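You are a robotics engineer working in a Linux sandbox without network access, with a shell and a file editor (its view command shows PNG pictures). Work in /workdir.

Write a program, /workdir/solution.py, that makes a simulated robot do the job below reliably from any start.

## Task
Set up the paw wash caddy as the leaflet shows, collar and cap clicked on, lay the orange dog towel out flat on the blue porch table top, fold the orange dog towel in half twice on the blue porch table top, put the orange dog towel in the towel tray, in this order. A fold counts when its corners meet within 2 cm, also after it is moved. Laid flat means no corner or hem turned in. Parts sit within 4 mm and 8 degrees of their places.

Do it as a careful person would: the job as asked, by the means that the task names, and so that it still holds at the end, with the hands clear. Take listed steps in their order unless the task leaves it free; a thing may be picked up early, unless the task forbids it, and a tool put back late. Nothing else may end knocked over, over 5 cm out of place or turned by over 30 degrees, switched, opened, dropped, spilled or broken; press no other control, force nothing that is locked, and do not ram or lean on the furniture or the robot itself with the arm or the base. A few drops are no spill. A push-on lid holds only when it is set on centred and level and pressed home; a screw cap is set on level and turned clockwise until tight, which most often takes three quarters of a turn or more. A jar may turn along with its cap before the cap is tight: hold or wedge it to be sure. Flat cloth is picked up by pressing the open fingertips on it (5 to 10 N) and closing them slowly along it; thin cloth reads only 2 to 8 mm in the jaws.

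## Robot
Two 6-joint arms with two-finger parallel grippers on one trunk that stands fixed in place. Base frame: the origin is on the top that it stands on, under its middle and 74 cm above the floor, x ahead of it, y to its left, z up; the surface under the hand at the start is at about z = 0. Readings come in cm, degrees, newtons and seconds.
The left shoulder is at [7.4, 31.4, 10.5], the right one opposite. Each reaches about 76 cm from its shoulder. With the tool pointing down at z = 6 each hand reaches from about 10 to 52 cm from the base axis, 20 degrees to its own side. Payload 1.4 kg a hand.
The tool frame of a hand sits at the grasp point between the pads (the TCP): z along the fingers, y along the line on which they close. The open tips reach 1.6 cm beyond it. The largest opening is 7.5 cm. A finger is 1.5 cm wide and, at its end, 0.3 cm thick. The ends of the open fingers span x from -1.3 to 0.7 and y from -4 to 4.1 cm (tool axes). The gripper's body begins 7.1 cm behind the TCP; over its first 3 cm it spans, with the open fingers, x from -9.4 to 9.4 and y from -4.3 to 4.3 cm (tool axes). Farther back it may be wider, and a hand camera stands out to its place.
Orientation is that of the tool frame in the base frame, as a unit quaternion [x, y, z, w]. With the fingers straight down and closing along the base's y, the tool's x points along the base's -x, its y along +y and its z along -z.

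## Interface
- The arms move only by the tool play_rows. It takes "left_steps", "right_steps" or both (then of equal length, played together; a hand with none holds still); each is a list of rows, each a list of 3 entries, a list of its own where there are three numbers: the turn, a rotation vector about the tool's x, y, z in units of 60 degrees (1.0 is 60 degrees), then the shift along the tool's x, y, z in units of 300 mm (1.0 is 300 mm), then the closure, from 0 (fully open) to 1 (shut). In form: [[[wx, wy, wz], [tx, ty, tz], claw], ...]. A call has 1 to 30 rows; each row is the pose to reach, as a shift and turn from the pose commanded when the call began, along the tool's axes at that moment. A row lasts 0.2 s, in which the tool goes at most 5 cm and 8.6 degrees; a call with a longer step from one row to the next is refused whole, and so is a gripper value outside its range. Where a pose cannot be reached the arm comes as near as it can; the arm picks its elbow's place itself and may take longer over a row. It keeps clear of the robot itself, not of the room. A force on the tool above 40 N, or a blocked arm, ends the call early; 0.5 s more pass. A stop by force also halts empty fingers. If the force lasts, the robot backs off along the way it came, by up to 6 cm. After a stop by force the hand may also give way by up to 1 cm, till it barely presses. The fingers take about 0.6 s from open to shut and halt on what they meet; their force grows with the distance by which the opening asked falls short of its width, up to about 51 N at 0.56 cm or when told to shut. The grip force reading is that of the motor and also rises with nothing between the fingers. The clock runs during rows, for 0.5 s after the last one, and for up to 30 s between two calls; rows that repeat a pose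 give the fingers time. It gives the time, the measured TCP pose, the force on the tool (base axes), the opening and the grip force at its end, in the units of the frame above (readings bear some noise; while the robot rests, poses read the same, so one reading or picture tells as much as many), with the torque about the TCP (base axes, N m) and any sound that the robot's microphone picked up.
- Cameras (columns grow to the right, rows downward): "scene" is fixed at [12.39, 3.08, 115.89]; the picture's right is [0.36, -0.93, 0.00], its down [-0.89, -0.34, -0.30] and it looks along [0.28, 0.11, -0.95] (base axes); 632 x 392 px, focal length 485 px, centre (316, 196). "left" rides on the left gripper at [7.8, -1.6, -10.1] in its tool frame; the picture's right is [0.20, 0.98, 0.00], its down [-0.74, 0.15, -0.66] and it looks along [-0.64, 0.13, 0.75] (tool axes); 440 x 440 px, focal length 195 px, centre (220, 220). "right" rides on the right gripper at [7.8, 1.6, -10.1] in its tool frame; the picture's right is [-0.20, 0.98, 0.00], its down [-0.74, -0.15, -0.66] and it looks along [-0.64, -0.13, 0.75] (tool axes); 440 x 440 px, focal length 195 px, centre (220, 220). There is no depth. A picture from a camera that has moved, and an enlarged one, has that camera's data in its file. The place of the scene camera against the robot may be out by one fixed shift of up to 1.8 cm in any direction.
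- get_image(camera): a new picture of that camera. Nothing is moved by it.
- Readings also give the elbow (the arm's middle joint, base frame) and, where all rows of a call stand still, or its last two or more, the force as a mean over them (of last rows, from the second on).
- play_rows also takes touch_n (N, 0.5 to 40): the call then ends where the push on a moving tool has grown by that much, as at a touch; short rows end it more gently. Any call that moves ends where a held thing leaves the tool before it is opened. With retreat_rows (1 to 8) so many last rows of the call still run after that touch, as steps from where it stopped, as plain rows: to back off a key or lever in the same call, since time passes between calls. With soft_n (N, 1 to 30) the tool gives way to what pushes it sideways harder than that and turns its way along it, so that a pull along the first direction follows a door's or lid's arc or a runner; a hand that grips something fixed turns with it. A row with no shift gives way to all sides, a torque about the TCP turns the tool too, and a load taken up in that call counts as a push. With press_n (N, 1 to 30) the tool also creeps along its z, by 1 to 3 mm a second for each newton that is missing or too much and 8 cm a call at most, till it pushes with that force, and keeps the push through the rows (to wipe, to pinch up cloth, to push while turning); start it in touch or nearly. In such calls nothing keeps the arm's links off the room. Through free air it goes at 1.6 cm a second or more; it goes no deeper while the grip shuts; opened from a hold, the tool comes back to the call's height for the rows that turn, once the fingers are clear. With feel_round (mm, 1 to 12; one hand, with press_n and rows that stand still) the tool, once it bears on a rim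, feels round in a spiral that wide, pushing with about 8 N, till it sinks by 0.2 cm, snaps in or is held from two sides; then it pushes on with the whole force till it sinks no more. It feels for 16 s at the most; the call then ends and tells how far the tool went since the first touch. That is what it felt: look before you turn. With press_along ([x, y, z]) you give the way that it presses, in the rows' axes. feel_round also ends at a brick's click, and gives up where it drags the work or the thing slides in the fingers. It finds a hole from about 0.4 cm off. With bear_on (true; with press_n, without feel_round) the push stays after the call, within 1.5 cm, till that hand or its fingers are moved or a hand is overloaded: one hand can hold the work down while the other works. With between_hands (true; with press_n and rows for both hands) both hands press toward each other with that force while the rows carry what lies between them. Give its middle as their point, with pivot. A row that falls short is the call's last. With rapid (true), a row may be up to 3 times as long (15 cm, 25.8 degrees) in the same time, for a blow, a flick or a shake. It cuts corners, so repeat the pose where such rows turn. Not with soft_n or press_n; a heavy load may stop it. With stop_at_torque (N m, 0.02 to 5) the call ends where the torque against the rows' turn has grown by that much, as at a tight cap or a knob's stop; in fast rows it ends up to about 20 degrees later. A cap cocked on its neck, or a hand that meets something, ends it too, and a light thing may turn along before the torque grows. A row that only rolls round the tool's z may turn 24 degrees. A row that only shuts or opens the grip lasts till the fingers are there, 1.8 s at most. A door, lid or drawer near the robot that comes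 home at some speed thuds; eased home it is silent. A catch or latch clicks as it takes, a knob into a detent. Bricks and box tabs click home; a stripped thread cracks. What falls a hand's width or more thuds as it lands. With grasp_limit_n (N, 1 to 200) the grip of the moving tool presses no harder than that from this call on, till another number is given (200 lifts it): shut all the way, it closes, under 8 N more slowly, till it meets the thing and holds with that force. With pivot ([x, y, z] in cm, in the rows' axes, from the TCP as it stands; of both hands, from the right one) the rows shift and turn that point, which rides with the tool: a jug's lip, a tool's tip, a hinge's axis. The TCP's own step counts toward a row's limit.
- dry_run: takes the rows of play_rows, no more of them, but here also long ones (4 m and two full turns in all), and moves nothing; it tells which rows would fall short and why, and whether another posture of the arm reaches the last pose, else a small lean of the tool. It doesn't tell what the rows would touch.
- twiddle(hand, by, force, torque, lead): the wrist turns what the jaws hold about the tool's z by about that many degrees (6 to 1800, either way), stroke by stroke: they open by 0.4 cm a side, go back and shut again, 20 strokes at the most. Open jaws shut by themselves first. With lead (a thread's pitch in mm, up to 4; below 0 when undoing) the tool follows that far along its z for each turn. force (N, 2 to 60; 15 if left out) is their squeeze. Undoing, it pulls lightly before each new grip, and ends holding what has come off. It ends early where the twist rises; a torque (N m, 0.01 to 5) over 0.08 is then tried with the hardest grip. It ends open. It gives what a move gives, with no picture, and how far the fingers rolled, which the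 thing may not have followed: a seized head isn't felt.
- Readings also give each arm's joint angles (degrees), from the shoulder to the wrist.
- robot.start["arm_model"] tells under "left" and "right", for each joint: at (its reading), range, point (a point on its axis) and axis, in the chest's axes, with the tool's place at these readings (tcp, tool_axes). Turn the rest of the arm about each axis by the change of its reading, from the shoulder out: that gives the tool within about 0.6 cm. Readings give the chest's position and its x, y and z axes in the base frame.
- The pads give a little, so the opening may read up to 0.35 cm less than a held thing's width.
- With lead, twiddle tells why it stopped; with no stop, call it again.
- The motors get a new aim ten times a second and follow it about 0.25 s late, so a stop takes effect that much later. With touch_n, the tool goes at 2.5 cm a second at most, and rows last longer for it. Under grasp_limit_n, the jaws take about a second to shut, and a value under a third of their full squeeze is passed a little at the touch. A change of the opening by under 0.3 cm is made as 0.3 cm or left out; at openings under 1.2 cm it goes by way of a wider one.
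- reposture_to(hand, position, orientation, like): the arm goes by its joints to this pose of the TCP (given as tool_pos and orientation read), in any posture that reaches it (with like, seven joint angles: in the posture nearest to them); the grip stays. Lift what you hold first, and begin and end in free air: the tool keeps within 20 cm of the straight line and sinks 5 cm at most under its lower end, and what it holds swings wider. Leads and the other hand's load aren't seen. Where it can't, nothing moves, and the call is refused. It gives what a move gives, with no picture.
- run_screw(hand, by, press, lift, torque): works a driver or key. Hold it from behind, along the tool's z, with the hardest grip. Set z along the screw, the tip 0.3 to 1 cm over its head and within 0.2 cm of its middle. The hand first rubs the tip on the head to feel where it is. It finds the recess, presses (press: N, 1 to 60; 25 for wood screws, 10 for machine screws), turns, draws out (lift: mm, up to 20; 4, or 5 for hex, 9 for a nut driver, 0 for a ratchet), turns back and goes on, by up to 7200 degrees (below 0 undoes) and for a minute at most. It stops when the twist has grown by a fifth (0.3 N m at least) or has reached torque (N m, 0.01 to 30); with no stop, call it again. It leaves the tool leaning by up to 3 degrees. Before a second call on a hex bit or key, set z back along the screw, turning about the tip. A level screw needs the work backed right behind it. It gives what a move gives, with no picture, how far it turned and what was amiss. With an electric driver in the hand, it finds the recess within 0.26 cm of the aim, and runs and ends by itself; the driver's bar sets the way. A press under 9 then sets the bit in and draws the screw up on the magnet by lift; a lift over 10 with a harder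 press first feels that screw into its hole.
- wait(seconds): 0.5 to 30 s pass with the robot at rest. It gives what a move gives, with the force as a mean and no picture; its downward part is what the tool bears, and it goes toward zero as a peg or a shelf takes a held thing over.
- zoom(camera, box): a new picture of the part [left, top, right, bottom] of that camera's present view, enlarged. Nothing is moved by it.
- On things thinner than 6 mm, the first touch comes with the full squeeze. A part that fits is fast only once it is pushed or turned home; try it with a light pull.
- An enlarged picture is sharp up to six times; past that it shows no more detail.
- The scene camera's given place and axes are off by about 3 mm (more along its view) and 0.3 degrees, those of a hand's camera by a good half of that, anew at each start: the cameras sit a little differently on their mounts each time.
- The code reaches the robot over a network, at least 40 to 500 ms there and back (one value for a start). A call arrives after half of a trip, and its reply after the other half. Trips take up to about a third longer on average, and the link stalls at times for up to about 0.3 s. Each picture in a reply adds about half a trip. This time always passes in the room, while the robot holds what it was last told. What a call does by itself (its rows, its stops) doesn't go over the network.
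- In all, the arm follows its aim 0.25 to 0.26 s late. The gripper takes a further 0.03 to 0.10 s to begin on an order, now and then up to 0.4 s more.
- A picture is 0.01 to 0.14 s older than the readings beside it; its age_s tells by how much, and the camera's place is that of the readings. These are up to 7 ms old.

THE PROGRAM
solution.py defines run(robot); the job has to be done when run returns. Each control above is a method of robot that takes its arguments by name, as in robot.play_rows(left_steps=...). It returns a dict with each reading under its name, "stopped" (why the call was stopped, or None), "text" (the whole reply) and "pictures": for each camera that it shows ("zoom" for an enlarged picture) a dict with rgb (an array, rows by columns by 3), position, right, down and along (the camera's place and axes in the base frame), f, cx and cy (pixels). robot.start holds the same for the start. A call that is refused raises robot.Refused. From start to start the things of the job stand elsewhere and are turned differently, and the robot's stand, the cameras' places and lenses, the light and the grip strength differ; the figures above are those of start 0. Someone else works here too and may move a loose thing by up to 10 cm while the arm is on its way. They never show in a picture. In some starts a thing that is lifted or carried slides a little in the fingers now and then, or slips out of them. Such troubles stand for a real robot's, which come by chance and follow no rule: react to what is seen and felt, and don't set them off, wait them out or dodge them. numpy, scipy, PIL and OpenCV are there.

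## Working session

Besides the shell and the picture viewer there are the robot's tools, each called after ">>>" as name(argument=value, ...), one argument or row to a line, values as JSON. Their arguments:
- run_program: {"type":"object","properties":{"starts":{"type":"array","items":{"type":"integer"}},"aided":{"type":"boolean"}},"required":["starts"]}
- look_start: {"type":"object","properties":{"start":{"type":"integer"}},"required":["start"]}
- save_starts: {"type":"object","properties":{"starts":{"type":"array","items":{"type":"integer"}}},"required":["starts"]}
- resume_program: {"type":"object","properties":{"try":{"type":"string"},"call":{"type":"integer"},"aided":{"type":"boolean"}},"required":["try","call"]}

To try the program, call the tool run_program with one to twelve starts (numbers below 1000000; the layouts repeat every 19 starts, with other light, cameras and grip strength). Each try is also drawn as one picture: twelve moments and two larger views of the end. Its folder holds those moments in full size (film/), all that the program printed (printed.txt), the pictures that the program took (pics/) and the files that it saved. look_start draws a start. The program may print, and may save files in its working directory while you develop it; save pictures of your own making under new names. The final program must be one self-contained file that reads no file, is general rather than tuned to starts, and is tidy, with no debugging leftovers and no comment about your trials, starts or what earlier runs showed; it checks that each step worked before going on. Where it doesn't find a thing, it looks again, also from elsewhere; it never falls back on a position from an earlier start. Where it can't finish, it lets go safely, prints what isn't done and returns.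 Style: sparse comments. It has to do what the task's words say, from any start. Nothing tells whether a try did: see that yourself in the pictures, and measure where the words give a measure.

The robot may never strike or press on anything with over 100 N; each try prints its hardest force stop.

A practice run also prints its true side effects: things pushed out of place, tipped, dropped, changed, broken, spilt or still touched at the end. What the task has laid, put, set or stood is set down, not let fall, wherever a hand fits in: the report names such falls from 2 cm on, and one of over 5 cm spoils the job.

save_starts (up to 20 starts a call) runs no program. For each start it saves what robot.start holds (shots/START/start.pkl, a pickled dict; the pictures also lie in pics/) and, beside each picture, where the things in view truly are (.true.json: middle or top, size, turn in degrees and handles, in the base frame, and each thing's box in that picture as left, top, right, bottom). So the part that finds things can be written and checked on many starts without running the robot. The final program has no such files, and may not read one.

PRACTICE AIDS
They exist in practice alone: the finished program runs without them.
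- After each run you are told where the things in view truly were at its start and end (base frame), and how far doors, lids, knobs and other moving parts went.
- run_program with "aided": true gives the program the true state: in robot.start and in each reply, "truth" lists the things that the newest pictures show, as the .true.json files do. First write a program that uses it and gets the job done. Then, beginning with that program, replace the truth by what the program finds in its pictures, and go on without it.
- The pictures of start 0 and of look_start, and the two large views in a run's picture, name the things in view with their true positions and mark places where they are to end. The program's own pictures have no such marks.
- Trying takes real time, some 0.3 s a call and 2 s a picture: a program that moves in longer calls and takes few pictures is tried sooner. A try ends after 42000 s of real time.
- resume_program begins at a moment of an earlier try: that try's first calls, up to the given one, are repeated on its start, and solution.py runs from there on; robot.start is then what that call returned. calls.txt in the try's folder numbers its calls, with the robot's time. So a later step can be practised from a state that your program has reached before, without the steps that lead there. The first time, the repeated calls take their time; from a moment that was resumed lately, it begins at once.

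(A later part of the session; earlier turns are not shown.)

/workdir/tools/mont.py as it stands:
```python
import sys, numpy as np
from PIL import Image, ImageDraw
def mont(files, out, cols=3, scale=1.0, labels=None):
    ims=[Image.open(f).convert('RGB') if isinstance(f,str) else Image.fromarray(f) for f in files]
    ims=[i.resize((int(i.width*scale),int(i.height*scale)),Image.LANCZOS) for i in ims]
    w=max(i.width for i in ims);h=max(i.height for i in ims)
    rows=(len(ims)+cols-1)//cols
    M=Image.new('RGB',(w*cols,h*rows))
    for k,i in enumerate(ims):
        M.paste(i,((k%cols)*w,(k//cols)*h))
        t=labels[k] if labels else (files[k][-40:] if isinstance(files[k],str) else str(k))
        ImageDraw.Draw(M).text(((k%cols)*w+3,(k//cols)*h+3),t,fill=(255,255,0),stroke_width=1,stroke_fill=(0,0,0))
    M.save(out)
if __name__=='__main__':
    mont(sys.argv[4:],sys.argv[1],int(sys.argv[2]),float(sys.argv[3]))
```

```bash
cd /workdir && cat src/g_towel.py src/q_spread.py src/s_run.py; cat tools/f.sh tools/lab.sh tools/l.sh
```

```text
LONG, SHORT, LAYER = 41.4, 27.3, 0.6


def square_to(v):
    """The level direction a quarter turn to the left of v."""
    return np.cross(UP, v)


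class Sheet:
    """The towel's outline from above, pieced together from views."""
    CELL = 0.15

    def __init__(self, xs, ys):
        self.X = np.stack(np.meshgrid(np.arange(*xs, self.CELL), np.arange(*ys, self.CELL), 0.0), -1)[:, :, 0]
        self.known = np.zeros(self.X.shape[:2], bool)
        self.red = self.known.copy()
        self.steps = np.zeros(self.known.shape, np.float32)

    def add(self, e, layers=1):
        """Fills in what this view shows of the cells that are still unknown."""
        uv = np.array([e.view.project(self.X + z * UP) for z in (0.1, LAYER * layers - 0.1)])
        new = (sample(e.free, uv).min(0) > 0.99) & ((self.X - e.view.eye) @ e.view.T[:3, 2] > 2) & ~self.known
        self.red[new] = (sample(e.maps['red'], uv).min(0) > 0.5)[new]
        shade = np.log(sample(np.float32(e.view.rgb), uv[1]) + 6).mean(2)
        self.steps[new] = ndimage.gaussian_gradient_magnitude(shade, 2)[new] / self.CELL
        self.known |= new
        mask = cv2.morphologyEx(self.red.astype(np.uint8), cv2.MORPH_CLOSE, np.ones((5, 5)))
        contours = cv2.findContours(mask, cv2.RETR_EXTERNAL, cv2.CHAIN_APPROX_NONE)[0]
        rim = max(contours, key=cv2.contourArea, default=np.zeros((1, 1, 2), np.int32))
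        mask = cv2.drawContours(0 * mask, [rim], -1, 1, -1)
        self.area = mask.sum() * self.CELL ** 2
        self.middle = self.X[mask > 0].mean(0)
        self.depth = cv2.distanceTransform(mask, cv2.DIST_L2, 5) * self.CELL
        cells = rim[::-1, 0, 1], rim[::-1, 0, 0]
        self.rim = self.X[cells]
        self.sure = ndimage.binary_erosion(self.known, iterations=3)[cells]
        return self

    def at(self, cells, P):
        return sample(cells, (P - self.X[0, 0])[..., :2] / self.CELL)

    def depth_at(self, P):
        return self.at(self.depth, P)

    def roughness(self, tip):
        """How strongly the edges of other layers show near a corner."""
        P = tip + grid((-5, 5), (-5, 5), 0.25)
        return np.percentile(np.r_[0, self.at(self.steps, P)[self.depth_at(P) > 0.9]], 95)

    def along_rim(self, ahead):
        s = np.r_[0, np.cumsum(np.linalg.norm(self.rim - np.roll(self.rim, -1, 0), axis=1))]
        return np.stack([np.interp(s[:-1] + ahead, s[:-1], c, period=s[-1] + 1e-6) for c in self.rim.T], 1)

    def tips(self):
        """The outline's outward corners: (point, angle, whether its sides are in plain view)."""
        a, b = (unit(self.along_rim(s) - self.rim) for s in (3.0, -3.0))
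        angle = np.degrees(np.arctan2(np.cross(a, b)[:, 2], (a * b).sum(1))) % 360
        sharpest = angle == ndimage.minimum_filter1d(angle, 35, mode='wrap')
        plain = ndimage.minimum_filter1d(self.sure, 15, mode='wrap')
        found = []
        for k in np.flatnonzero(sharpest & (angle < 140)):
            if all(np.linalg.norm(self.rim[k] - p) > 2 for p, _, _ in found):
                found.append((self.rim[k], angle[k], plain[k]))
        return found

    def hem(self, start, way, near, far, slack):
        """Fits a straight piece of the outline near the line from `start` along `way`: a point and a direction."""
        P = self.rim[self.sure] - start
        s, off = P @ way, P @ square_to(way)
        tangent = unit(self.along_rim(0.6) - self.along_rim(-0.6))[self.sure]
        on = (s > near) & (s < far) & (np.abs(off) < slack) & (np.abs(tangent @ way) > 0.85)
        if on.sum() * self.CELL < 1.0:
            return None
        s, off = s[on], off[on]
        line = vec(np.median(off), 0)
        for spread in (0.5, 0.25, 0.15):
            w = 1 / (1 + ((off - line[0] - line[1] * s) / spread) ** 2)
            A = np.c_[np.ones(len(s)), s]
            line = np.linalg.solve(A.T @ (A * w[:, None]) + np.diag([0, 8.0]), A.T @ (w * off))
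        return start + line[0] * square_to(way), unit(way + line[1] * square_to(way))

    def corner(self, guess, a, b, slack=1.8, reach=6.0):
        """Where the two hems meet that run from about `guess` along a and b, or None."""
        for slack in (slack, 0.7):
            hems = [self.hem(guess, way, 0.6, reach, slack) for way in (a, b)]
            if hems[0] is None or hems[1] is None:
                return None
            (p, a), (q, b) = hems
            guess = p + a * np.cross(q - p, b)[2] / np.cross(a, b)[2]
        return guess

    def box(self):
        """The least rectangle round the outline: its corners (near left, far left, far right, near right)."""
        P = cv2.boxPoints(cv2.minAreaRect(self.rim[:, :2].astype(np.float32)))
        P = np.c_[P, np.zeros(4)][np.argsort(-np.arctan2(*(P - P.mean(0)).T[::-1]))]
        ahead = [unit(P[(k + 1) % 4] - P[k])[0] for k in range(4)]
        return np.roll(P, -np.argmax(ahead), 0)

    def corners(self):
        """The box's corners, each set where its own two hems meet, or None if one of them is missing."""
        P = self.box()
        C = [self.corner(P[k], unit(P[k - 1] - P[k]), unit(P[k - 3] - P[k]), 2.5) for k in range(4)]
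        return None if any(c is None for c in C) else np.array(C)

    def is_flat(self):
        """Tells if the outline is that of the whole towel, with no corner or hem turned in."""
        C = self.corners()
        if C is None:
            return False
        lengths = np.sort(np.linalg.norm(C - np.roll(C, 1, 0), axis=1)) - [SHORT, SHORT, LONG, LONG]
        blunt = np.linalg.norm(self.rim - C[:, None], axis=2).min(1).max()
        dent = np.max(np.min([(self.rim - C[k]) @ square_to(unit(C[k - 1] - C[k])) for k in range(4)], 0))
        dbg('flat?', C[:, :2].round(1).tolist(), lengths, round(blunt, 2), round(dent, 2), round(self.area / LONG / SHORT, 3))  #DBG
        return lengths.min() > -1.7 and lengths.max() < 2 and blunt < 0.8 and dent < 1.5 and self.area > 0.96 * LONG * SHORT

    def ledge(self):
        """How far within the outline the hems of upper layers lie."""
        return np.sort(np.r_[np.zeros(30), self.depth[self.steps > 0.35]])[-30]

    def is_folded(self, long, short):
        """Tells if the outline is a rectangle of about this size, its long sides from left to right."""
        C = self.corners()
        if C is None:
            return False
        more = np.linalg.norm(C - np.roll(C, 1, 0), axis=1) - [long, short, long, short]
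        dbg('folded?', C[:, :2].round(1).tolist(), more, round(self.area / long / short, 3), 'ledge', round(self.ledge(), 1))  #DBG
        return more.min() > -2.5 and (more < [2.2, 1.6, 2.2, 1.6]).all() and self.area > 0.88 * long * short

    def pairs(self):
        """Pairs of corners to lift the towel by, rated: far apart is good, the ends of a long hem are best."""
        tips = [(p, np.interp(angle, [20, 40, 70, 80, 102, 112, 135], [0.4, 0.7, 0.8, 1, 1, 0.6, 0.1]) * (1 if plain else 0.6)
                 * np.interp(self.roughness(p), [0.2, 0.6], [1, 0.7])) for p, angle, plain in self.tips()]
        edges = np.float32((self.depth < 1.5) | ndimage.maximum_filter(self.steps > 0.35, 17))
        out = []
        for (p, a), (q, b) in itertools.combinations(tips, 2):
            far = np.linalg.norm(p - q)
            edge = self.at(edges, p + np.linspace(0.1, 0.9, 20)[:, None] * (q - p)).mean()
            hem = np.interp(far - LONG, [-10, -1.2, 0.8, 3], [0, 1, 1, 0]) * a * b * np.interp(edge, [0.5, 0.95], [0.15, 1])
            if far > 14:
                out.append((far / 10 + (a + b) / 2 + 3 * hem, p, q))
        return out

    def pinch_spot(self, tip, way, span, edge):
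        """The point nearest to a corner for one fingertip such that the other, `span` along `way`, is on cloth too."""
        P = tip + grid((-8, 8), (-8, 8), 0.25)
        P = P[(self.depth_at(P + span * way) > 0.9) & (self.depth_at(P) > 1.5) & (self.depth_at(P + span / 2 * way) > 1.3)
              & (P[:, 0] + min(0, span * way[0]) > edge)]
        return P[np.linalg.norm(P + span / 2 * way - tip, axis=1).argmin()] if len(P) else None
ALONG, ACROSS = vec(1, 0, 0), vec(0, 1, 0)
HANG = 30.0
THICK = 0.58
TILT = -1.5


class Spreader(Draper):
    """Lays the towel out flat: again and again it is lifted by two corners, pulled taut and laid down."""

    def choose_place(self):
        """The middle of the flat towel's near hem: by the table's edge, between the caddy and the tray."""
        self.park(self.arms, TOWEL_AREA)
        X = grid((8, 34), (-20, 20), 0.25).reshape(161, -1, 3)
        t = sample(tints(self.look().rgb), self.cameras['scene'].at(self.survey.scene()).project(X)) - self.tables['scene']
        on_top = np.median(t[..., 1] - t[..., 0], 0) > -0.2
        self.edge = X[0, np.argmax(ndimage.minimum_filter1d(on_top, 9, origin=-4)), 0]
        between = (self.outline('caddy')[:, 1].min() + self.outline('tray')[:, 1].max()) / 2
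        self.home = vec(np.clip(self.edge + 2.5, 20.5, 26), between, 0)
        dbg('edge', self.edge, self.home)  #DBG
        self.posts['towel'] = (37, 0, 32, 5.5)

    def lay_route(self, outward, margin, half):
        """Where the middle between the hands passes: first where the towel is pulled taut, then down to the top."""
        if outward:
            start = vec(max(24, self.home[0] + 1.5), self.home[1], 0)
            return [start + x * ALONG + z * UP for x, z in ((8, HANG - 1), (0, 27), (1, 21), (12, 11), (22, 3), (27.5, 0.9))]
        start = self.home + 31 * ALONG
        end = self.home + margin * ALONG + max(0.0, half + 4 - LONG / 2) * ACROSS
        return [start + t * (end - start) + z * UP for t, z in ((0, HANG), (0.03, 22), (0.45, 11), (0.8, 3), (1, 0.9))]

    def apart(self, poses):
        """The least distance between the two arms with the hands at these poses."""
        postures = {arm: arm.ik(T, margin=0) for arm, T in poses.items()}
        (a, r), (b, s) = (join(self.hand(arm, q, SPAN), arm.links(q)) for arm, q in postures.items())
        return (np.linalg.norm(a[:, None] - b, axis=2) - r[:, None] - s).min()

    def can_lay(self, arm, R, outward):
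        """Tells if the hand, turned by R, gets along the route and keeps clear of things at its end."""
        route = [c + arm.out * 18.5 * ACROSS for c in self.lay_route(outward, 3, 18.5)]
        if any(abs(wrap(heading(-R[:, 0]) - arm.bearing(p))) > 100 for p in route):
            return False
        try:
            path = [arm.ik(self.leaning(arm, p, R)) for p in route[:2] + route[-2:]]
        except Failed:
            return False
        return self.clear(arm, path, 2.0, ['towel']) > 0.3

    def hanging(self, stops, turns):
        """Poses for both hands. stops: (middle, half the distance of the hands, how far their line is still to turn)."""
        return {arm: [self.leaning(arm, c + arm.out * h * toward(90 - a), about(UP, -a) @ turns[arm]) for c, h, a in stops]
                for arm in self.arms}

    def lift_route(self, tips, outward):
        """The stops from these two points of the towel up to where it is pulled taut."""
        middle, line = tips.mean(0), tips[0] - tips[1]
        half, swing = np.hypot(*line[:2]) / 2, 90 - heading(line)
        top = self.lay_route(outward, 0, half)[0]
        away = max(0.0, 27 - tips[:, 0].min()) * ALONG
        lifted = middle + away + (HANG - 6) * UP
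        return ([(c, half, swing) for c in (middle + 4 * UP, middle + 0.7 * away + 14 * UP, lifted)]
                + [(lifted + t * (top - lifted), half, (1 - t) * swing) for t in (0.33, 0.67, 1)])

    def plan_lift(self, sheet, ends, whim):
        """Pinches at these two corners from which the towel can be laid, or None."""
        ends = sorted(ends, key=lambda p: -p[1])
        far, v = np.linalg.norm(ends[0] - ends[1]), unit(ends[0] - ends[1])
        outward = (sheet.middle - ends[0]) @ square_to(v) > 4 and far < LONG + 2
        grasps, turns = {}, {}
        for arm, tip in zip(self.arms, ends):
            options = []
            for off in sorted((0, 20, -20, 45, -45, 70, -70), key=lambda a: abs(a) + 100 * whim * self.dice.normal()):
                way = toward(heading(arm.out * v) + off)
                p = sheet.pinch_spot(tip, way, SPAN, self.edge + 2)
                for rating, R in [] if p is None else self.stances(arm, p + SPAN / 2 * way, way, TILT, 0)[:4]:
                    level = hand_pose(p, heading(-R[:, 0]) + 90 - heading(v), 0)[:3, :3]
                    if self.can_lay(arm, level, outward):
                        options.append((rating - 0.012 * abs(off) - 0.3 * np.linalg.norm(p + SPAN / 2 * way - tip), (p, R, way), level))
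                        break
                if options and max(o[0] for o in options) > 0.2 - 2 * whim:
                    break
            if not options or max(o[0] for o in options) < -2.5:
                return None
            _, grasps[arm], turns[arm] = max(options, key=lambda o: o[0])
        stops = self.lift_route(np.array([p for p, _, _ in grasps.values()]), outward)
        try:
            poses = self.hanging(stops + [(self.lay_route(outward, 5, 0)[-1], stops[0][1] + 1, 0)], turns)
        except Failed:
            return None
        if min(self.apart(dict(zip(poses, pair))) for pair in zip(*poses.values())) < 4.5:
            return None
        return grasps, turns, outward

    def hang_and_lay(self, grasps, turns, outward, margin):
        """Gives how thick the cloth was in each hand."""
        left, right = self.arms
        self.hover(grasps, SPAN, 2.5)
        self.pinch(grasps)
        thickness = {arm: arm.opening for arm in self.arms}
        stops = self.lift_route(np.array([self.tip(left), self.tip(right)]), outward)
        top, half, swing = stops[-1][0], stops[0][1], stops[0][2]
        self.carry(self.hanging(stops, turns), 3.5)
        while half < 22:
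            asked = half + 1.8
            self.carry(self.hanging([(top, asked, 0)], turns), 1.0)
            half = (self.tip(left) - self.tip(right))[1] / 2
            dbg('stretch', round(asked, 1), round(half, 1), left.force[1], right.force[1], left.opening, right.opening)  #DBG
            if half < asked - 0.8:
                break
        half = min(half - 0.5, 19) if outward else half - 0.5
        self.carry(self.hanging([(c, half, 0) for c in self.lay_route(outward, margin, half)[1:]], turns), 2.8)
        self.let_go({arm: about(UP, swing) @ grasps[arm][2] for arm in self.arms})
        return thickness

    def lies_ready(self, sheet):
        if not sheet.is_flat():
            return False
        near = sheet.corners()[[0, 3]] - self.home - np.outer([1, -1], LONG / 2 * ACROSS)
        return -2 < near[:, 0].min() and near[:, 0].max() < 10 and np.ptp(near[:, 0]) < 4 and np.abs(near[:, 1]).max() < 2.8

    def fetch(self, sheet):
        """Lifts the towel by one corner and draws it out where both hands reach it."""
        options = []
        for (tip, _, _), arm, way in itertools.product(sheet.tips(), self.arms, map(toward, range(0, 360, 45))):
            p = sheet.pinch_spot(tip, way, SPAN, self.edge + 2)
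            for rating, R in [] if p is None else self.stances(arm, p + SPAN / 2 * way, way, TILT, 0)[:1]:
                options.append((rating + 0.05 * np.linalg.norm(p - sheet.middle) - 0.3 * np.linalg.norm(p - tip), arm, (p, R, way)))
        if not options:
            raise Failed('the towel is out of reach')
        _, arm, grasp = max(options, key=lambda o: o[0])
        self.hover({arm: grasp}, SPAN, 2.5)
        self.pinch({arm: grasp})
        top = self.home + 26 * ALONG - 4 * arm.out * ACROSS + HANG * UP
        away = max(0.0, 27 - grasp[0][0]) * ALONG
        self.lead_through({arm: [grasp[0] + t * away + z * UP for t, z in ((0, 4), (0.7, 14), (1, HANG - 6))]}, {arm: grasp[1]}, 3.0)
        self.lead_through({arm: [top]}, {arm: hand_pose(top, arm.bearing(top), 0)[:3, :3]}, 3.0)
        self.free_hands()

    def next_lift(self, sheet, shunned, whim):
        """Lifts the towel by the best two corners in reach. shunned: spots that did no good, each with its weight."""
        def blame(p):
            return sum(weight for spot, weight in shunned if np.linalg.norm(spot - p) < 5)

        pairs = [(rating + whim * self.dice.normal() - blame(p) - blame(q), sorted((p, q), key=lambda c: -c[1]))
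                 for rating, p, q in sheet.pairs()]
        for rating, ends in sorted(pairs, key=lambda o: -o[0])[:10]:
            plan = self.plan_lift(sheet, ends, min(0.5, max(map(blame, ends))))
            dbg('pair', round(rating, 1), *ends, np.linalg.norm(ends[0] - ends[1]), plan and ('outward' if plan[2] else 'toward'))  #DBG
            if plan:
                owed = [blame(p) for p in ends]
                shunned += [(p, 0.3) for p in ends]
                thickness = self.hang_and_lay(*plan, 3 if rating > 6.5 else 5)
                shunned[:] = [(self.tip(arm) * [1, 1, 0] + arm.out * ACROSS, 0.7 * old + (0.9 if thickness[arm] > THICK else 0.25))
                              for arm, old in zip(self.arms, owed)]
                return
        shunned.clear()
        self.fetch(sheet)

    def spread(self):
        shunned = []
        for attempt in range(30):
            try:
                sheet = self.see_towel()
                if self.lies_ready(sheet):
                    return sheet
                dbg_keep(self, 'spread')  #DBG
                self.next_lift(sheet, shunned, np.clip(0.12 * (attempt - 4), 0, 0.8))
            except Failed as why:
                print('Spreading the towel goes on after this:', why)
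                dbg('FAILED', why)  #DBG
        raise Failed('the towel does not lie flat')
STEPS = ['setting up the caddy', 'laying the towel flat', 'the first fold', 'the second fold', 'putting the towel in the tray']


def give_up(worker):
    """Sets down whatever the hands still hold and lifts them clear."""
    try:
        if worker.holds():
            worker.set_down()
        worker.hold(None, None)
        worker.free_hands()
    except Failed as why:
        print('The hands could not be cleared:', why)


def run(robot):
    worker = Folder(robot)
    try:
        worker.ready_left()
        worker.assemble()
        worker.done.append(STEPS[0])
        worker.ready_right()
        dbg_keep(worker, 'both')  #DBG
        worker.put_towel_away()
        print('Done:', ', '.join(worker.done))
    except Exception as why:
        print('Stopped:', why)
        import traceback; dbg('STOPPED', traceback.format_exc())  #DBG
        print('Not done:', ', '.join(step for step in STEPS if step not in worker.done))
        give_up(worker)
#!/bin/bash
# f.sh N [pic-regex] [cols] [scale]: fold states of the last N runs + montage
cd /workdir; date; F=""
for R in $(ls runs | tail -$1); do grep -hE "PARAMS" runs/$R/log.txt | sed 's/^\[[^]]*\] *//'; python3 tools/folds.py $R v; grep -hE "Error|Failed|release tilt" runs/$R/log.txt | sed 's/^\[[^]]*\] *//' | cut -c1-150 | tr '\n' ';'; echo; F="$F $(ls runs/$R/d*.jpg | grep -E "${2:-shut|down|towel_|side}")"; done
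python3 tools/mont.py v/a.png ${3:-6} ${4:-0.6} $F
#!/bin/bash
cd /workdir; date; F=""
for R in $(ls runs | tail -$1); do echo "== $R"; grep -hE "PARAMS|LAB|Error|Failed" runs/$R/log.txt | sed -E 's/^\[[^]]*\] *//; s/  +/ /g; s/array//g' | cut -c1-200; F="$F $(ls runs/$R/d*lab_left.jpg) $(ls runs/$R/d*lab_right.jpg)"; done
python3 tools/mont.py v/a.png ${2:-8} 0.55 $F
#!/bin/bash
# usage: l.sh run [pattern-to-drop]  -> compact log
cd /workdir; grep -v -E "${2:-travel|sight }" runs/$1/log.txt | sed -E 's/  +/ /g; s/\[ /[/g; s/ \]/]/g; s/([0-9]\.[0-9][0-9])[0-9]+/\1/g; s/ t=[0-9]+ r=[0-9]+//' | cut -c1-180
```

```bash
cd /workdir && cat src/dbg.py; cat tools/folds.py
```

```text
import pickle, os, json, time as _time
_LOG = open('log.txt', 'w')
_STATE = {'n': 0, 'truth': {}, 't0': _time.time(), 'time': 0}
np.set_printoptions(suppress=True, linewidth=200, precision=2)


def dbg(*a):
    print(f"[{_STATE['n']} t={_STATE['time']:.0f} r={_time.time()-_STATE['t0']:.0f}]", *a, file=_LOG, flush=True)


def dbg_call(body, name, args, reply):
    _STATE['n'] += 1
    _STATE['time'] = reply.get('time', _STATE['time'])
    for t in reply.get('truth', []) or []:
        _STATE['truth'][t['name']] = t
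    _STATE['reply'] = reply
    if 'left_moment' in reply:
        _STATE.setdefault('trace', []).append((_STATE['n'], name, [(a.aim.copy(), a.q.copy(), a.force.copy(), np.array(reply[a.side + '_moment']), a.opening) for a in body.arms]))
    known = ('stopped', 'text', 'time', 'truth', 'pictures', 'taken', 'chest position', 'chest axes')
    known += ('stops so far',)
    extra = {k: v for k, v in reply.items() if k not in known and not k.startswith(('left_', 'right_')) and 'joints allow' not in k and 'times; it has' not in k}
    if reply.get('stopped') or extra:
        dbg('   reply', name, reply.get('stopped'), extra)


def truth(name):
    for k, t in _STATE['truth'].items():
        if name in k:
            return t


def dbg_img(name, img):
    cv2.imwrite(f"d{_STATE['n']:04d}_{name}.jpg", np.ascontiguousarray(img[..., ::-1]), [cv2.IMWRITE_JPEG_QUALITY, 88])


def dbg_save(name, obj):
    pickle.dump(obj, open(f"d{_STATE['n']:04d}_{name}.pkl", 'wb'))


def _register():
    import sys, types
    m = types.ModuleType('<run_path>')
    m.__dict__.update({k: v for k, v in globals().items() if isinstance(v, type)})
    sys.modules['<run_path>'] = m


def dbg_keep(w, name):
    _register()
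    robot, w.robot = w.robot, None
    pickle.dump((w, _STATE['n'], _STATE['truth']), open(f"ck_{name}_{_STATE['n']}.pkl", 'wb'))
    w.robot = robot


def dbg_resume(robot, path, cls=None):
    _register()
    w, _STATE['n'], _STATE['truth'] = pickle.load(open('/workdir/runs/' + path, 'rb'))
    w.robot = robot
    if hasattr(w.survey, 'caddies'):
        w.survey.places = w.survey.__dict__.pop('caddies')
        w.marks, w.index = {'caddy': Caddy(w.filled), 'tray': Tray()}, {'caddy': len(w.survey.places) - 1}
    if cls:
        w.__class__ = cls
    return w


def dbg_part(name, view, items):
    im = np.ascontiguousarray(view.rgb).copy()
    for part, T in items:
        P = (part.edges if hasattr(part, 'edges') else part.outline)(apply(inv(T), view.eye))[0]
        for u in view.project(apply(T, P)):
            cv2.circle(im, (int(round(u[0] * 4)), int(round(u[1] * 4))), 3, (255, 255, 0), -1, cv2.LINE_AA, 2)
    dbg_img(name, im)


def tilt(T):
    return np.degrees(turn_of(T[:3, :3]))[:2] if abs(T[2, 2]) < 0 else np.degrees(np.arcsin(T[:2, 2]))


def dbg_off(w, name, T):
    t, c = truth({'balm': 'balm stick'}.get(name, name)), truth('caddy')
    if t is None or c is None:
        return None
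    return apply(inv(w.caddy), apply(T, PARTS[name].height / 2 * UP)) - (np.array(t['centre']) - np.array(c['centre']) * [1, 1, 0])


def dbg_towel(w, name='', box=None):
    v = w.look(None, box if box is not None else grid((18, 60), (-26, 22), 6, 2.0), 0)
    dbg_img('towel_' + name, v.rgb)
    t = truth('dog towel')
    if t:
        c = np.array(t['own_corners'])
        dbg('towel', name, c.tolist(), 'open', t['lies_open'], 'top', t['top_z'], 'sides', np.linalg.norm(c - np.roll(c, 1, 0), axis=1))
    return v


def dbg_corners():
    return np.array(truth('dog towel')['own_corners']) * [1, 1, 0] + [.35, .4, 0]


AREA = np.array([(x, y, 2.0) for x in range(22, 59, 6) for y in range(-26, 23, 6)])


def dbg_sheet(w, s, e):
    X = s.X[::2, ::2][int(26/.3):int(90/.3), int(3/.3):int(50/.3)]
    im = np.ascontiguousarray(sample(e.view.rgb, e.view.project(X + 0.3 * UP)))
    px = lambda p: tuple(((p - X[0, 0])[:2] / .3).round().astype(int).tolist())
    for p, k in zip(s.rim[::3], s.sure[::3]):
        if not k:
            cv2.circle(im, px(p), 1, (0, 0, 255), -1)
    for p, a, pl in s.tips():
        cv2.circle(im, px(p), 3, (0, 255, 0), 1)
    dbg_img('sheet', im.transpose(1, 0, 2)[::-1, ::-1])
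    t = truth('dog towel')
    if t:
        dbg('towel', np.array(t['own_corners']).tolist(), 'open', t['lies_open'], 'top', t['top_z'])


def dbg_auto(robot, cls):
    import glob
    best = []
    for f in glob.glob('/workdir/runs/*/ck_*.pkl'):
        n = f[:-4].split('_')[-1]
        try:
            times = dict(l.split()[:2] for l in open(os.path.dirname(f) + '/calls.txt') if l[0].isdigit())
            best.append((round(abs(float(times[n]) - robot.start['time']), 1), -os.path.getmtime(f), f))
        except Exception:
            pass
    d, _, f = min(best)
    w = dbg_resume(robot, f[len('/workdir/runs/'):], cls)
    _STATE['from'] = os.path.basename(f).split('_')[1]
    dbg('resumed', f[len('/workdir/runs/'):], d)
    return w


def dbg_state(w, name, pic=True):
    if pic:
        dbg_img('towel_' + name, w.look(None, grid((20, 54), (-46, 38), 6, 2.0) if name.startswith('tray') else grid((20, 46), (-24, 36), 6, 2.0), 0).rgb)
    t = truth('dog towel')
    if t:
        c = np.array(t['own_corners'])
        dbg('TOWEL', name, c.tolist(), 'top', t['top_z'])
        if name[:4] in ('half', 'quar', 'tray'):
            d = c[:, :2]
            dbg('   A-B', d[0] - d[1], 'D-C', d[3] - d[2], *(('B-C', d[1] - d[2], 'A-D', d[0] - d[3], 'max', np.linalg.norm(d[:, None] - d, axis=2).max().round(2)) if name[:4] != 'half' else ()))


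def dbg_corner(view, sheet, seen, z, arm):
    im = np.ascontiguousarray(view.rgb).copy()
    for u in view.project(sheet.rim[sheet.sure][::2] + z * UP):
        cv2.circle(im, (int(u[0]), int(u[1])), 1, (255, 255, 0), -1)
    if seen is not None:
        u = view.project(seen + z * UP)
        cv2.circle(im, (int(u[0]), int(u[1])), 6, (0, 255, 0), 1)
    dbg_img('corner_' + (arm.side if arm else 'scene'), im)
import sys,re,glob,ast,numpy as np
np.set_printoptions(suppress=True,precision=1,floatmode='fixed',linewidth=200,sign=' ')
pat=sys.argv[1]; verbose=len(sys.argv)>2
for R in sorted(glob.glob(f'/workdir/runs/{pat}*')):
    order=None; print('==',R.split('/')[-1])
    for l in open(R+'/log.txt'):
        n=(l[1:].split() or [""])[0]
        m=re.search(r'TOWEL (\w+) (\[\[.*\]\])',l)
        if m:
            c=np.array(ast.literal_eval(m.group(2))); st=m.group(1)
            if st=='flat':
                mid=c.mean(0); order=[int(np.argmax((c-mid)[:,:2]@d)) for d in ([-1,1],[1,1],[1,-1],[-1,-1])]; stage=0
                continue
            if order is None: continue
            A,B,C,D=c[order][:,:2]
            if st=='half': stage=1
            if stage==0 and not verbose: continue
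            if st in('shut','drag','down','again') and not verbose: continue
            P=np.array([A,B,C,D]); mx=np.linalg.norm(P[:,None]-P,axis=2).max()
            if st=='tray': A,B,C,D=[np.array([-p[1],p[0]]) for p in (A,B,C,D)]
            print(f'{n:>5} {st:8}','A-B',A-B,'D-C',D-C,*(('A-C',A-C,'B-C',B-C,'max %.2f'%mx) if mx<12 else ()),'z',c[order][:,2])
        elif order is not None and re.search(r'true\?|FAILED the (corner|towel slip)' if not verbose else r'true\?|FAILED|\] grip|a_eff',l):
            print('        ',re.sub(r'(\d\.\d\d)\d+',r'\1',l.split('] ',1)[1].strip())[:120])
        if 'flat?' in l: order=None
```

```bash
cd /workdir && ls runs | tail -40 | tr '\n' ' '; echo; ls runs/*/d*side*.jpg | tail -20; ls runs/*/d*towel_quarter*.jpg | wc -l; nproc; free -g | head -2
```

```text
062_start101 062_start102 062_start103 062_start104 062_start105 062_start106 062_start107 062_start108 062_start109 062_start110 062_start111 063_start100 064_start101 065_start109 066_start109 067_start109 068_start109 069_start109 070_start109 071_start109 072_start109 073_start109 074_start109 075_start109 076_start109 077_start109 078_start109 079_start109 080_start109 081_start109 082_start109 083_start109 084_start109 085_start109 086_start109 087_start109 088_start109 089_start109 090_start109 091_start109 
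runs/046_start46/d0403_side_quarter1.jpg
runs/046_start46/d0406_side_quarter2.jpg
runs/046_start46/d0410_side_quarter3.jpg
runs/051_start46/d0426_side.jpg
runs/062_start100/d0460_side.jpg
runs/062_start101/d0695_side.jpg
runs/062_start102/d0728_side.jpg
runs/062_start103/d1370_side.jpg
runs/062_start107/d1120_side.jpg
runs/062_start109/d0502_side.jpg
runs/065_start109/d0496_side.jpg
runs/065_start109/d0498_side.jpg
runs/065_start109/d0500_side.jpg
runs/065_start109/d0512_side.jpg
runs/065_start109/d0514_side.jpg
runs/073_start109/d0493_side.jpg
runs/073_start109/d0495_side.jpg
runs/073_start109/d0507_side.jpg
runs/074_start109/d0493_side.jpg
runs/074_start109/d0495_side.jpg
70
2
               total        used        free      shared  buff/cache   available
Mem:               3           0           3           0           0           3
```

```bash
cd /workdir && python3 tools/folds.py 062 | head -120
```

```text
== 062_start100
  423 half     A-B [-0.1 -0.3] D-C [ 0.0 -0.3] z [ 1.8  0.3  0.7  1.4]
         true? 2 [0.45 0.01] [-0.74  0.38] beyond 0.83 ledge 0.45
  448 quarter  A-B [-0.6 -2.3] D-C [ 0.1 -0.3] A-C [-0.7 -1.2] B-C [-0.1  1.1] max 2.38 z [ 1.6  2.1  0.4  0.9]
         true? 4 [-0.23 -0.64] beyond 0.68 ledge 1.8
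  459 hang     A-B [-0.5  0.0] D-C [ 1.4  1.7] A-C [ 0.8  2.1] B-C [ 1.3  2.1] max 2.47 z [ 24.4  26.6  21.4  22.8]
  474 tray     A-B [-1.3 -1.8] D-C [-0.7 -1.3] A-C [-1.6 -1.7] B-C [-0.3  0.1] max 2.33 z [ 1.3  2.5  0.9  1.1]
== 062_start101
  471 half     A-B [ 1.6 -0.2] D-C [ 1.8 -0.5] z [ 0.3  0.3  0.3  0.7]
         true? 2 [ 1.52 -0.93] [2.24 1.1 ] beyond 2.5 ledge 0.6
         FAILED the corners of the first fold do not meet
  536 half     A-B [ 0.4 -0.7] D-C [-1.3 -0.5] z [ 1.3  0.3  0.3  2.2]
         true? 2 [ 0.13 -0.42] [-0.67  0.52] beyond 0.85 ledge 0.45
  561 quarter  A-B [-0.6 -2.3] D-C [-0.7 -0.5] A-C [-1.1 -1.5] B-C [-0.5  0.8] max 2.38 z [ 1.9  2.7  0.3  1.5]
         true? 4 [ 0.26 -1.52] beyond 1.54 ledge 2.46
         FAILED the corners of the second fold do not meet
  658 half     A-B [-0.4 -0.8] D-C [-0.1 -0.9] z [ 2.3  0.5  0.4  1.8]
         true? 2 [-0.08 -0.34] [-0.05 -0.43] beyond 0.43 ledge 0.99
  683 quarter  A-B [-0.2 -1.9] D-C [ 0.1 -0.8] A-C [-0.4 -1.7] B-C [-0.2  0.2] max 1.91 z [ 1.3  2.6  0.3  1.0]
         true? 4 [-0.68 -1.44] beyond 1.6 ledge 2.1
  694 hang     A-B [ 0.5  0.2] D-C [ 1.0  0.6] A-C [ 0.4  1.0] B-C [-0.1  0.8] max 1.17 z [ 24.9  27.2  22.1  23.4]
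  709 tray     A-B [-1.6 -1.9] D-C [ 1.0 -1.2] A-C [-0.1 -1.5] B-C [ 1.5  0.4] max 2.48 z [ 1.4  2.9  0.7  1.0]
== 062_start102
  424 half     A-B [ 0.3 -1.1] D-C [ 0.1 -0.5] z [ 1.5  0.3  0.3  1.2]
         true? 2 [-0.11  0.1 ] [1.1  0.89] beyond 1.42 ledge 1.05
         FAILED the corners of the first fold do not meet
  491 half     A-B [-0.5 -0.2] D-C [-0.2 -0.1] z [ 1.0  0.3  0.3  1.2]
         true? 2 [-0.56  0.39] [-0.25  0.9 ] beyond 0.93 ledge 1.05
  516 quarter  A-B [-0.4 -2.2] D-C [-0.1  0.1] A-C [-1.0 -0.9] B-C [-0.6  1.3] max 2.24 z [ 2.3  2.2  0.3  1.1]
         true? 4 [ 0.1  -1.05] beyond 1.06 ledge 3.27
         FAILED the corners of the second fold do not meet
  690 half     A-B [-0.1 -0.7] D-C [-0.1  0.1] z [ 2.1  0.3  0.3  1.6]
         true? 2 [ 1.64 -0.18] [0.23 0.53] beyond 1.65 ledge 0.9
  716 quarter  A-B [ 0.5 -1.5] D-C [-0.1  0.1] A-C [-0.4 -0.2] B-C [-0.9  1.3] max 1.58 z [ 1.8  2.5  0.3  1.2]
         true? 4 [-0.71  0.36] beyond 0.8 ledge 2.07
  727 hang     A-B [ 1.0 -0.3] D-C [ 0.8  0.2] A-C [ 0.4  0.6] B-C [-0.6  0.9] max 1.57 z [ 25.0  27.6  21.5  24.0]
  742 tray     A-B [-0.9 -1.5] D-C [ 4.1  1.4] A-C [ 3.5  1.0] B-C [ 4.4  2.5] max 5.06 z [ 1.7  3.0  1.8  0.7]
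== 062_start103
         FAILED the towel slipped out of the fingers
  487 half     A-B [-0.4 -0.7] D-C [ 0.0 -0.2] z [ 2.4  0.4  0.5  1.4]
         true? 2 [-1.03 -0.62] [-0.91  0.52] beyond 1.2 ledge 1.2
  513 quarter  A-B [ 0.9 -1.5] D-C [ 0.0 -0.3] A-C [ 0.7 -0.6] B-C [-0.2  0.9] max 1.75 z [ 2.2  2.4  0.3  1.1]
         true? 4 [ 0.65 -0.63] beyond 0.9 ledge 2.85
         FAILED the corners of the second fold do not meet
  666 half     A-B [ 0.6 -0.6] D-C [ 0.2 -0.6] z [ 0.5  0.3  0.4  1.1]
         true? 2 [ 2.79 -0.68] [0.4  1.52] beyond 2.87 ledge 0.45
         FAILED the corners of the first fold do not meet
  729 half     A-B [ 0.5  0.2] D-C [-0.1 -0.8] z [ 1.2  0.3  0.3  1.2]
         true? 2 [ 0.18 -0.75] [-0.94 -0.22] beyond 0.96 ledge 0.48
  755 quarter  A-B [ 0.3 -2.1] D-C [ 0.0 -0.7] A-C [-0.3 -2.0] B-C [-0.6  0.1] max 2.12 z [ 1.3  2.8  0.3  0.8]
         true? 4 [-0.2  -1.29] beyond 1.31 ledge 3.72
         FAILED the corners of the second fold do not meet
  877 half     A-B [ 0.8 -0.9] D-C [ 0.3 -0.6] z [ 2.0  0.3  0.6  1.5]
         true? 2 [ 1.94 -0.79] [-0.36  0.28] beyond 2.1 ledge 0.75
         FAILED the corners of the first fold do not meet
  972 half     A-B [-1.1 -0.6] D-C [-0.4 -0.8] z [ 2.0  0.5  0.3  1.8]
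         true? 2 [-0.93 -0.4 ] [-0.18 -0.27] beyond 1.01 ledge 1.05
  997 quarter  A-B [-1.1 -3.7] D-C [-0.1 -0.8] A-C [-1.1 -3.8] B-C [ 0.0 -0.1] max 3.96 z [ 0.4  2.0  0.3  1.1]
         FAILED the corners of the second fold do not meet
 1333 half     A-B [-0.2 -0.5] D-C [-0.6 -0.7] z [ 1.9  0.4  0.3  1.0]
         true? 2 [ 0.13 -0.52] [0.03 0.21] beyond 0.53 ledge 0.9
 1358 quarter  A-B [-0.8 -2.3] D-C [-0.4 -0.5] A-C [-1.2 -1.5] B-C [-0.4  0.8] max 2.44 z [ 1.6  2.2  0.4  1.0]
         true? 4 [ 0.28 -1.34] beyond 1.37 ledge 2.7
 1369 hang     A-B [ 0.2 -0.1] D-C [-0.5 -0.3] A-C [-1.3 -0.3] B-C [-1.5 -0.2] max 1.51 z [ 24.5  27.3  22.5  23.5]
 1384 tray     A-B [-2.0 -2.4] D-C [-0.8 -0.6] A-C [-1.8 -1.1] B-C [ 0.2  1.3] max 3.12 z [ 1.6  2.5  0.7  1.4]
== 062_start104
== 062_start105
  722 half     A-B [ 2.4 -0.9] D-C [ 0.5 -0.7] z [ 0.3  0.3  0.4  1.0]
         FAILED the corners of the first fold do not meet
  964 half     A-B [-0.5 -0.7] D-C [-0.3 -0.5] z [ 3.1  0.6  0.3  1.5]
         FAILED the corners of the first fold do not meet
         FAILED the towel slipped out of the fingers
 1346 half     A-B [-0.7 -0.6] D-C [-0.1 -0.7] z [ 2.9  0.8  0.4  1.4]
         FAILED the corners of the first fold do not meet
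== 062_start106
== 062_start107
  559 half     A-B [ 0.1 -0.8] D-C [ 0.0 -0.3] z [ 1.6  0.3  0.5  1.5]
         true? 2 [ 0.27 -0.09] [0.7  1.23] beyond 1.41 ledge 0.6
         FAILED the corners of the first fold do not meet
  668 half     A-B [ 1.4 -0.9] D-C [ 0.9 -0.2] z [ 0.4  0.3  0.3  2.3]
         true? 2 [ 1.4  -0.28] [2.12 0.35] beyond 2.15 ledge 1.05
         FAILED the corners of the first fold do not meet
  733 half     A-B [ 0.4 -1.1] D-C [-0.2 -0.4] z [ 1.5  0.3  0.4  1.3]
         true? 2 [0.39 0.08] [1.14 1.18] beyond 1.64 ledge 0.6
         FAILED the corners of the first fold do not meet
  823 half     A-B [ 2.0 -1.0] D-C [-0.1 -0.7] z [ 0.3  0.8  0.3  1.7]
         true? 2 [ 2.2  -0.44] [-1.18 -0.59] beyond 2.24 ledge 1.05
         FAILED the corners of the first fold do not meet
         FAILED the towel slipped out of the fingers
         FAILED the towel slipped out of the fingers
 1083 half     A-B [-0.1 -0.8] D-C [-0.2 -0.6] z [ 2.8  0.6  0.4  1.7]
         true? 2 [ 1.75 -1.06] [-0.4 -1. ] beyond 2.04 ledge 1.14
 1108 quarter  A-B [ 0.0 -2.0] D-C [ 0.0 -0.6] A-C [-0.9 -2.0] B-C [-0.9  0.0] max 2.19 z [ 1.4  3.0  0.3  1.3]
         true? 4 [-0.71 -1.1 ] beyond 1.31 ledge 2.55
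 1119 hang     A-B [ 0.5  0.4] D-C [ 2.1  2.1] A-C [ 0.9  2.0] B-C [ 0.4  1.6] max 2.97 z [ 23.9  27.1  22.6  23.4]
 1134 tray     A-B [-1.4 -2.0] D-C [ 1.1 -0.8] A-C [-0.2 -1.5] B-C [ 1.2  0.5] max 2.44 z [ 1.5  3.3  0.7  1.3]
== 062_start108
         FAILED the towel slipped out of the fingers
  668 half     A-B [-0.2 -0.6] D-C [ 0.1 -0.8] z [ 2.1  0.5  0.5  1.5]
         true? 2 [ 1.25 -1.05] [-1.35  0.28] beyond 1.64 ledge 0.96
         FAILED the corners of the first fold do not meet
         FAILED the towel slipped out of the fingers
  882 half     A-B [-0.6 -0.9] D-C [-0.2 -0.5] z [ 1.8  0.3  0.4  1.5]
         true? 2 [-1.08 -0.24] [-0.63  0.6 ] beyond 1.1 ledge 2.1
         FAILED the corners of the first fold do not meet
 1098 half     A-B [ 1.8 -1.1] D-C [ 0.1 -0.7] z [ 0.3  0.5  0.5  1.6]
         true? 2 [ 0.55 -0.91] [0.29 0.18] beyond 1.06 ledge 0.6
 1123 quarter  A-B [ 1.6 -1.0] D-C [ 0.3 -0.7] A-C [ 1.3 -0.9] B-C [-0.3  0.1] max 1.89 z [ 1.9  2.3  0.3  1.0]
         true? 4 [0.76 0.27] beyond 0.81 ledge 4.68
         FAILED the corners of the second fold do not meet
== 062_start109
  464 half     A-B [ 0.3 -1.1] D-C [-0.3 -0.6] z [ 1.0  0.5  0.4  1.3]
         true? 2 [-0.26  0.01] [-0.94 -0.15] beyond 0.96 ledge 1.2
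  490 quarter  A-B [ 1.1 -1.0] D-C [-0.3 -0.7] A-C [ 0.7 -0.7] B-C [-0.4  0.3] max 1.49 z [ 1.9  2.2  0.3  1.1]
         true? 4 [1.01 0.08] beyond 1.01 ledge 1.5
  501 hang     A-B [ 1.9 -0.1] D-C [ 0.7  0.7] A-C [ 1.4  0.0] B-C [-0.5  0.1] max 1.90 z [ 24.8  27.3  23.5  23.5]
  516 tray     A-B [ 0.4 -0.2] D-C [-0.8 -1.7] A-C [ 0.8 -1.1] B-C [ 0.4 -0.9] max 1.88 z [ 1.3  2.5  0.7  0.7]
== 062_start110
== 062_start111
```

```bash
cd /workdir && python3 tools/mont.py v/a.png 3 1.0 runs/065_start109/d0496_side.jpg runs/065_start109/d0498_side.jpg runs/065_start109/d0500_side.jpg runs/073_start109/d0493_side.jpg runs/073_start109/d0495_side.jpg runs/074_start109/d0493_side.jpg; python3 -c "
from PIL import Image; print(Image.open('v/a.png').size)"; ls runs/062_start109/ | tr '\n' ' ' | tail -c 1500
```

```text
(1320, 880)
d0260_held_cap.jpg d0262_held_cap.jpg d0263_base.jpg d0265_held_cap.jpg d0266_base.jpg d0268_held_cap.jpg d0269_base.jpg d0271_held_cap.jpg d0272_base.jpg d0275_held_cap.jpg d0278_held_cap.jpg d0279_base.jpg d0282_held_cap.jpg d0285_held_cap.jpg d0286_base.jpg d0288_held_cap.jpg d0289_base.jpg d0291_held_cap.jpg d0292_base.jpg d0295_held_cap.jpg d0298_held_cap.jpg d0299_base.jpg d0301_held_cap.jpg d0302_base.jpg d0304_held_cap.jpg d0305_base.jpg d0308_held_cap.jpg d0310_failed.jpg d0315_held_cap.jpg d0316_base.jpg d0318_held_cap.jpg d0319_base.jpg d0322_held_cap.jpg d0324_held_cap.jpg d0333_seated_cap.jpg d0337_mark.jpg d0339_mark.jpg d0341_mark.jpg d0343_mark.jpg d0345_mark.jpg d0347_mark.jpg d0349_mark.jpg d0353_mark.jpg d0355_mark.jpg d0357_mark.jpg d0365_sheet.jpg d0382_sheet.jpg d0399_sheet.jpg d0415_sheet.jpg d0430_sheet.jpg d0431_towel_flat.jpg d0435_corner_left.jpg d0437_corner_right.jpg d0443_shut_left.jpg d0444_shut_right.jpg d0446_corner_left.jpg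 d0447_corner_right.jpg d0449_corner_left.jpg d0450_corner_right.jpg d0452_corner_left.jpg d0453_corner_right.jpg d0456_down_left.jpg d0457_down_right.jpg d0463_sheet.jpg d0464_towel_half.jpg d0467_corner_left.jpg d0473_shut_left.jpg d0475_corner_scene.jpg d0477_corner_left.jpg d0479_corner_left.jpg d0483_down_left.jpg d0489_sheet.jpg d0490_towel_quarter.jpg d0494_corner_right.jpg d0500_shut_right.jpg d0502_side.jpg d0505_down_right.jpg d0515_sheet.jpg d0516_towel_tray.jpg film film.png log.txt pics printed.txt solution.py 
```

View /workdir/v/a.png

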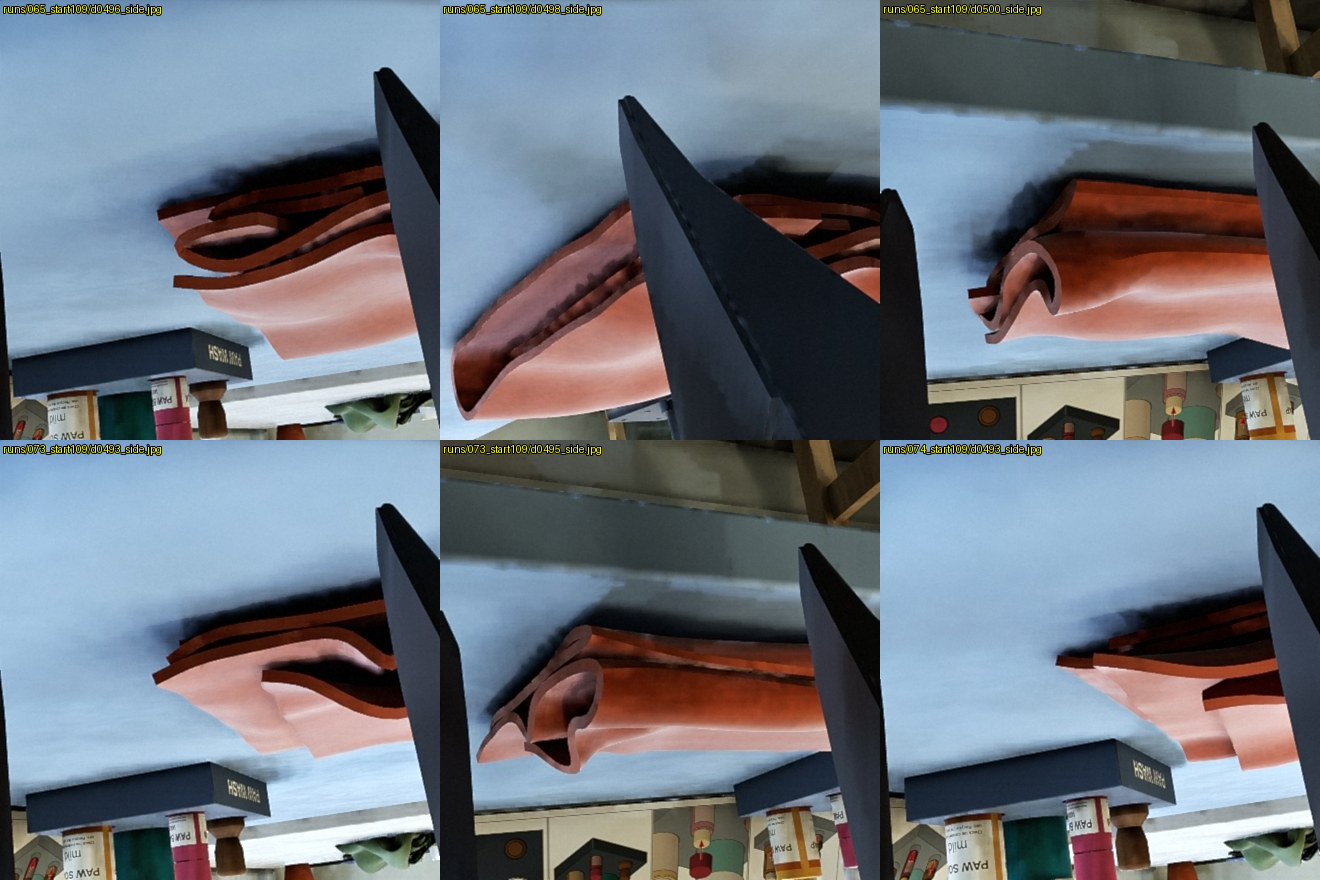

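```bash
cd /workdir && for R in $(ls runs | grep -E "^0(6[3-9]|7[0-8])"); do grep -hE "PARAMS" runs/$R/log.txt | sed 's/^\[[^]]*\] *//' | cut -c1-200; python3 tools/folds.py $R | grep -v "true?"; done
```

```text
== 063_start100
== 064_start101
== 065_start109
  468 half     A-B [-3.0 -0.7] D-C [-7.3 -0.3] z [ 1.5  0.5  0.4  1.4]
  494 quarter  A-B [-3.7 -1.6] D-C [-7.6 -0.6] A-C [-4.3 -2.2] B-C [-0.6 -0.6] max 7.62 z [ 2.0  3.2  0.4  1.4]
  510 quarter_pat A-B [-3.9 -1.5] D-C [-7.5 -0.6] A-C [-4.2 -2.2] B-C [-0.3 -0.7] max 7.52 z [ 2.0  3.0  0.4  1.4]
PARAMS {'upto': 'half'}
== 066_start109
PARAMS {'upto': 'half', 'scoop1': (4.0, 5.0, 15, 15, 3, 0.2), 'STUB': 2.1}
== 067_start109
  467 half     A-B [ 0.1 -1.7] D-C [-2.2 -0.6] z [ 1.5  0.7  0.4  0.9]
PARAMS {'upto': 'half', 'pleat': (0.8, 5.0, 4.0, 15, -20)}
== 068_start109
PARAMS {'upto': 'half', 'pleat': (0.4, 4.2, 3.4, 15, -20)}
== 069_start109
PARAMS {'upto': 'half', 'pleat': (1.4, 5.2, 4.2, 0, -25)}
== 070_start109
PARAMS {'lab': (2.6, 3.8, 7, 7, 5, 1.2)}
== 071_start109
PARAMS {'lab': (3.2, 4.4, 6, 6, 5, 3.4)}
== 072_start109
PARAMS {'peek': 1}
== 073_start109
  466 half     A-B [ 4.5 -1.5] D-C [-0.3 -1.0] z [ 0.3  0.6  0.4  1.9]
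  491 quarter  A-B [ 3.4 -1.6] D-C [ 0.1 -1.2] A-C [ 0.5 -1.8] B-C [-2.9 -0.2] max 3.76 z [ 1.9  2.1  0.3  1.2]
  506 hang     A-B [ 3.7 -0.5] D-C [ 1.1  1.0] A-C [ 1.9  1.3] B-C [-1.8  1.8] max 3.73 z [ 24.7  25.7  21.5  23.5]
  521 tray     A-B [ 2.4 -1.9] D-C [ 0.6 -2.6] A-C [ 0.8 -2.7] B-C [-1.6 -0.8] max 3.06 z [ 1.3  3.2  0.7  0.7]
PARAMS {'peek': 1}
== 074_start109
  466 half     A-B [ 3.8 -1.4] D-C [ 2.2  0.4] z [ 0.7  0.5  0.3  0.3]
  491 quarter  A-B [ 3.1 -2.4] D-C [ 2.3  0.5] A-C [ 0.0 -2.3] B-C [-3.1  0.1] max 5.41 z [ 1.5  3.3  0.3  0.3]
PARAMS {'upto': 'half'}
== 075_start109
PARAMS {'upto': 'half', 'scoop1': (3.1, 4.3, 8, 8, 6, 0.2)}
== 076_start109
PARAMS {'upto': 'half'}
== 077_start109
  469 half     A-B [ 2.2 -1.3] D-C [-0.5 -0.2] z [ 1.1  0.3  0.4  1.9]
PARAMS {'upto': 'half', 'scoop1': (3.1, 4.3, 8, 8, 6, 0.2)}
== 078_start109
  468 half     A-B [ 1.2 -1.3] D-C [-1.9  0.0] z [ 1.1  0.5  0.4  2.1]
```

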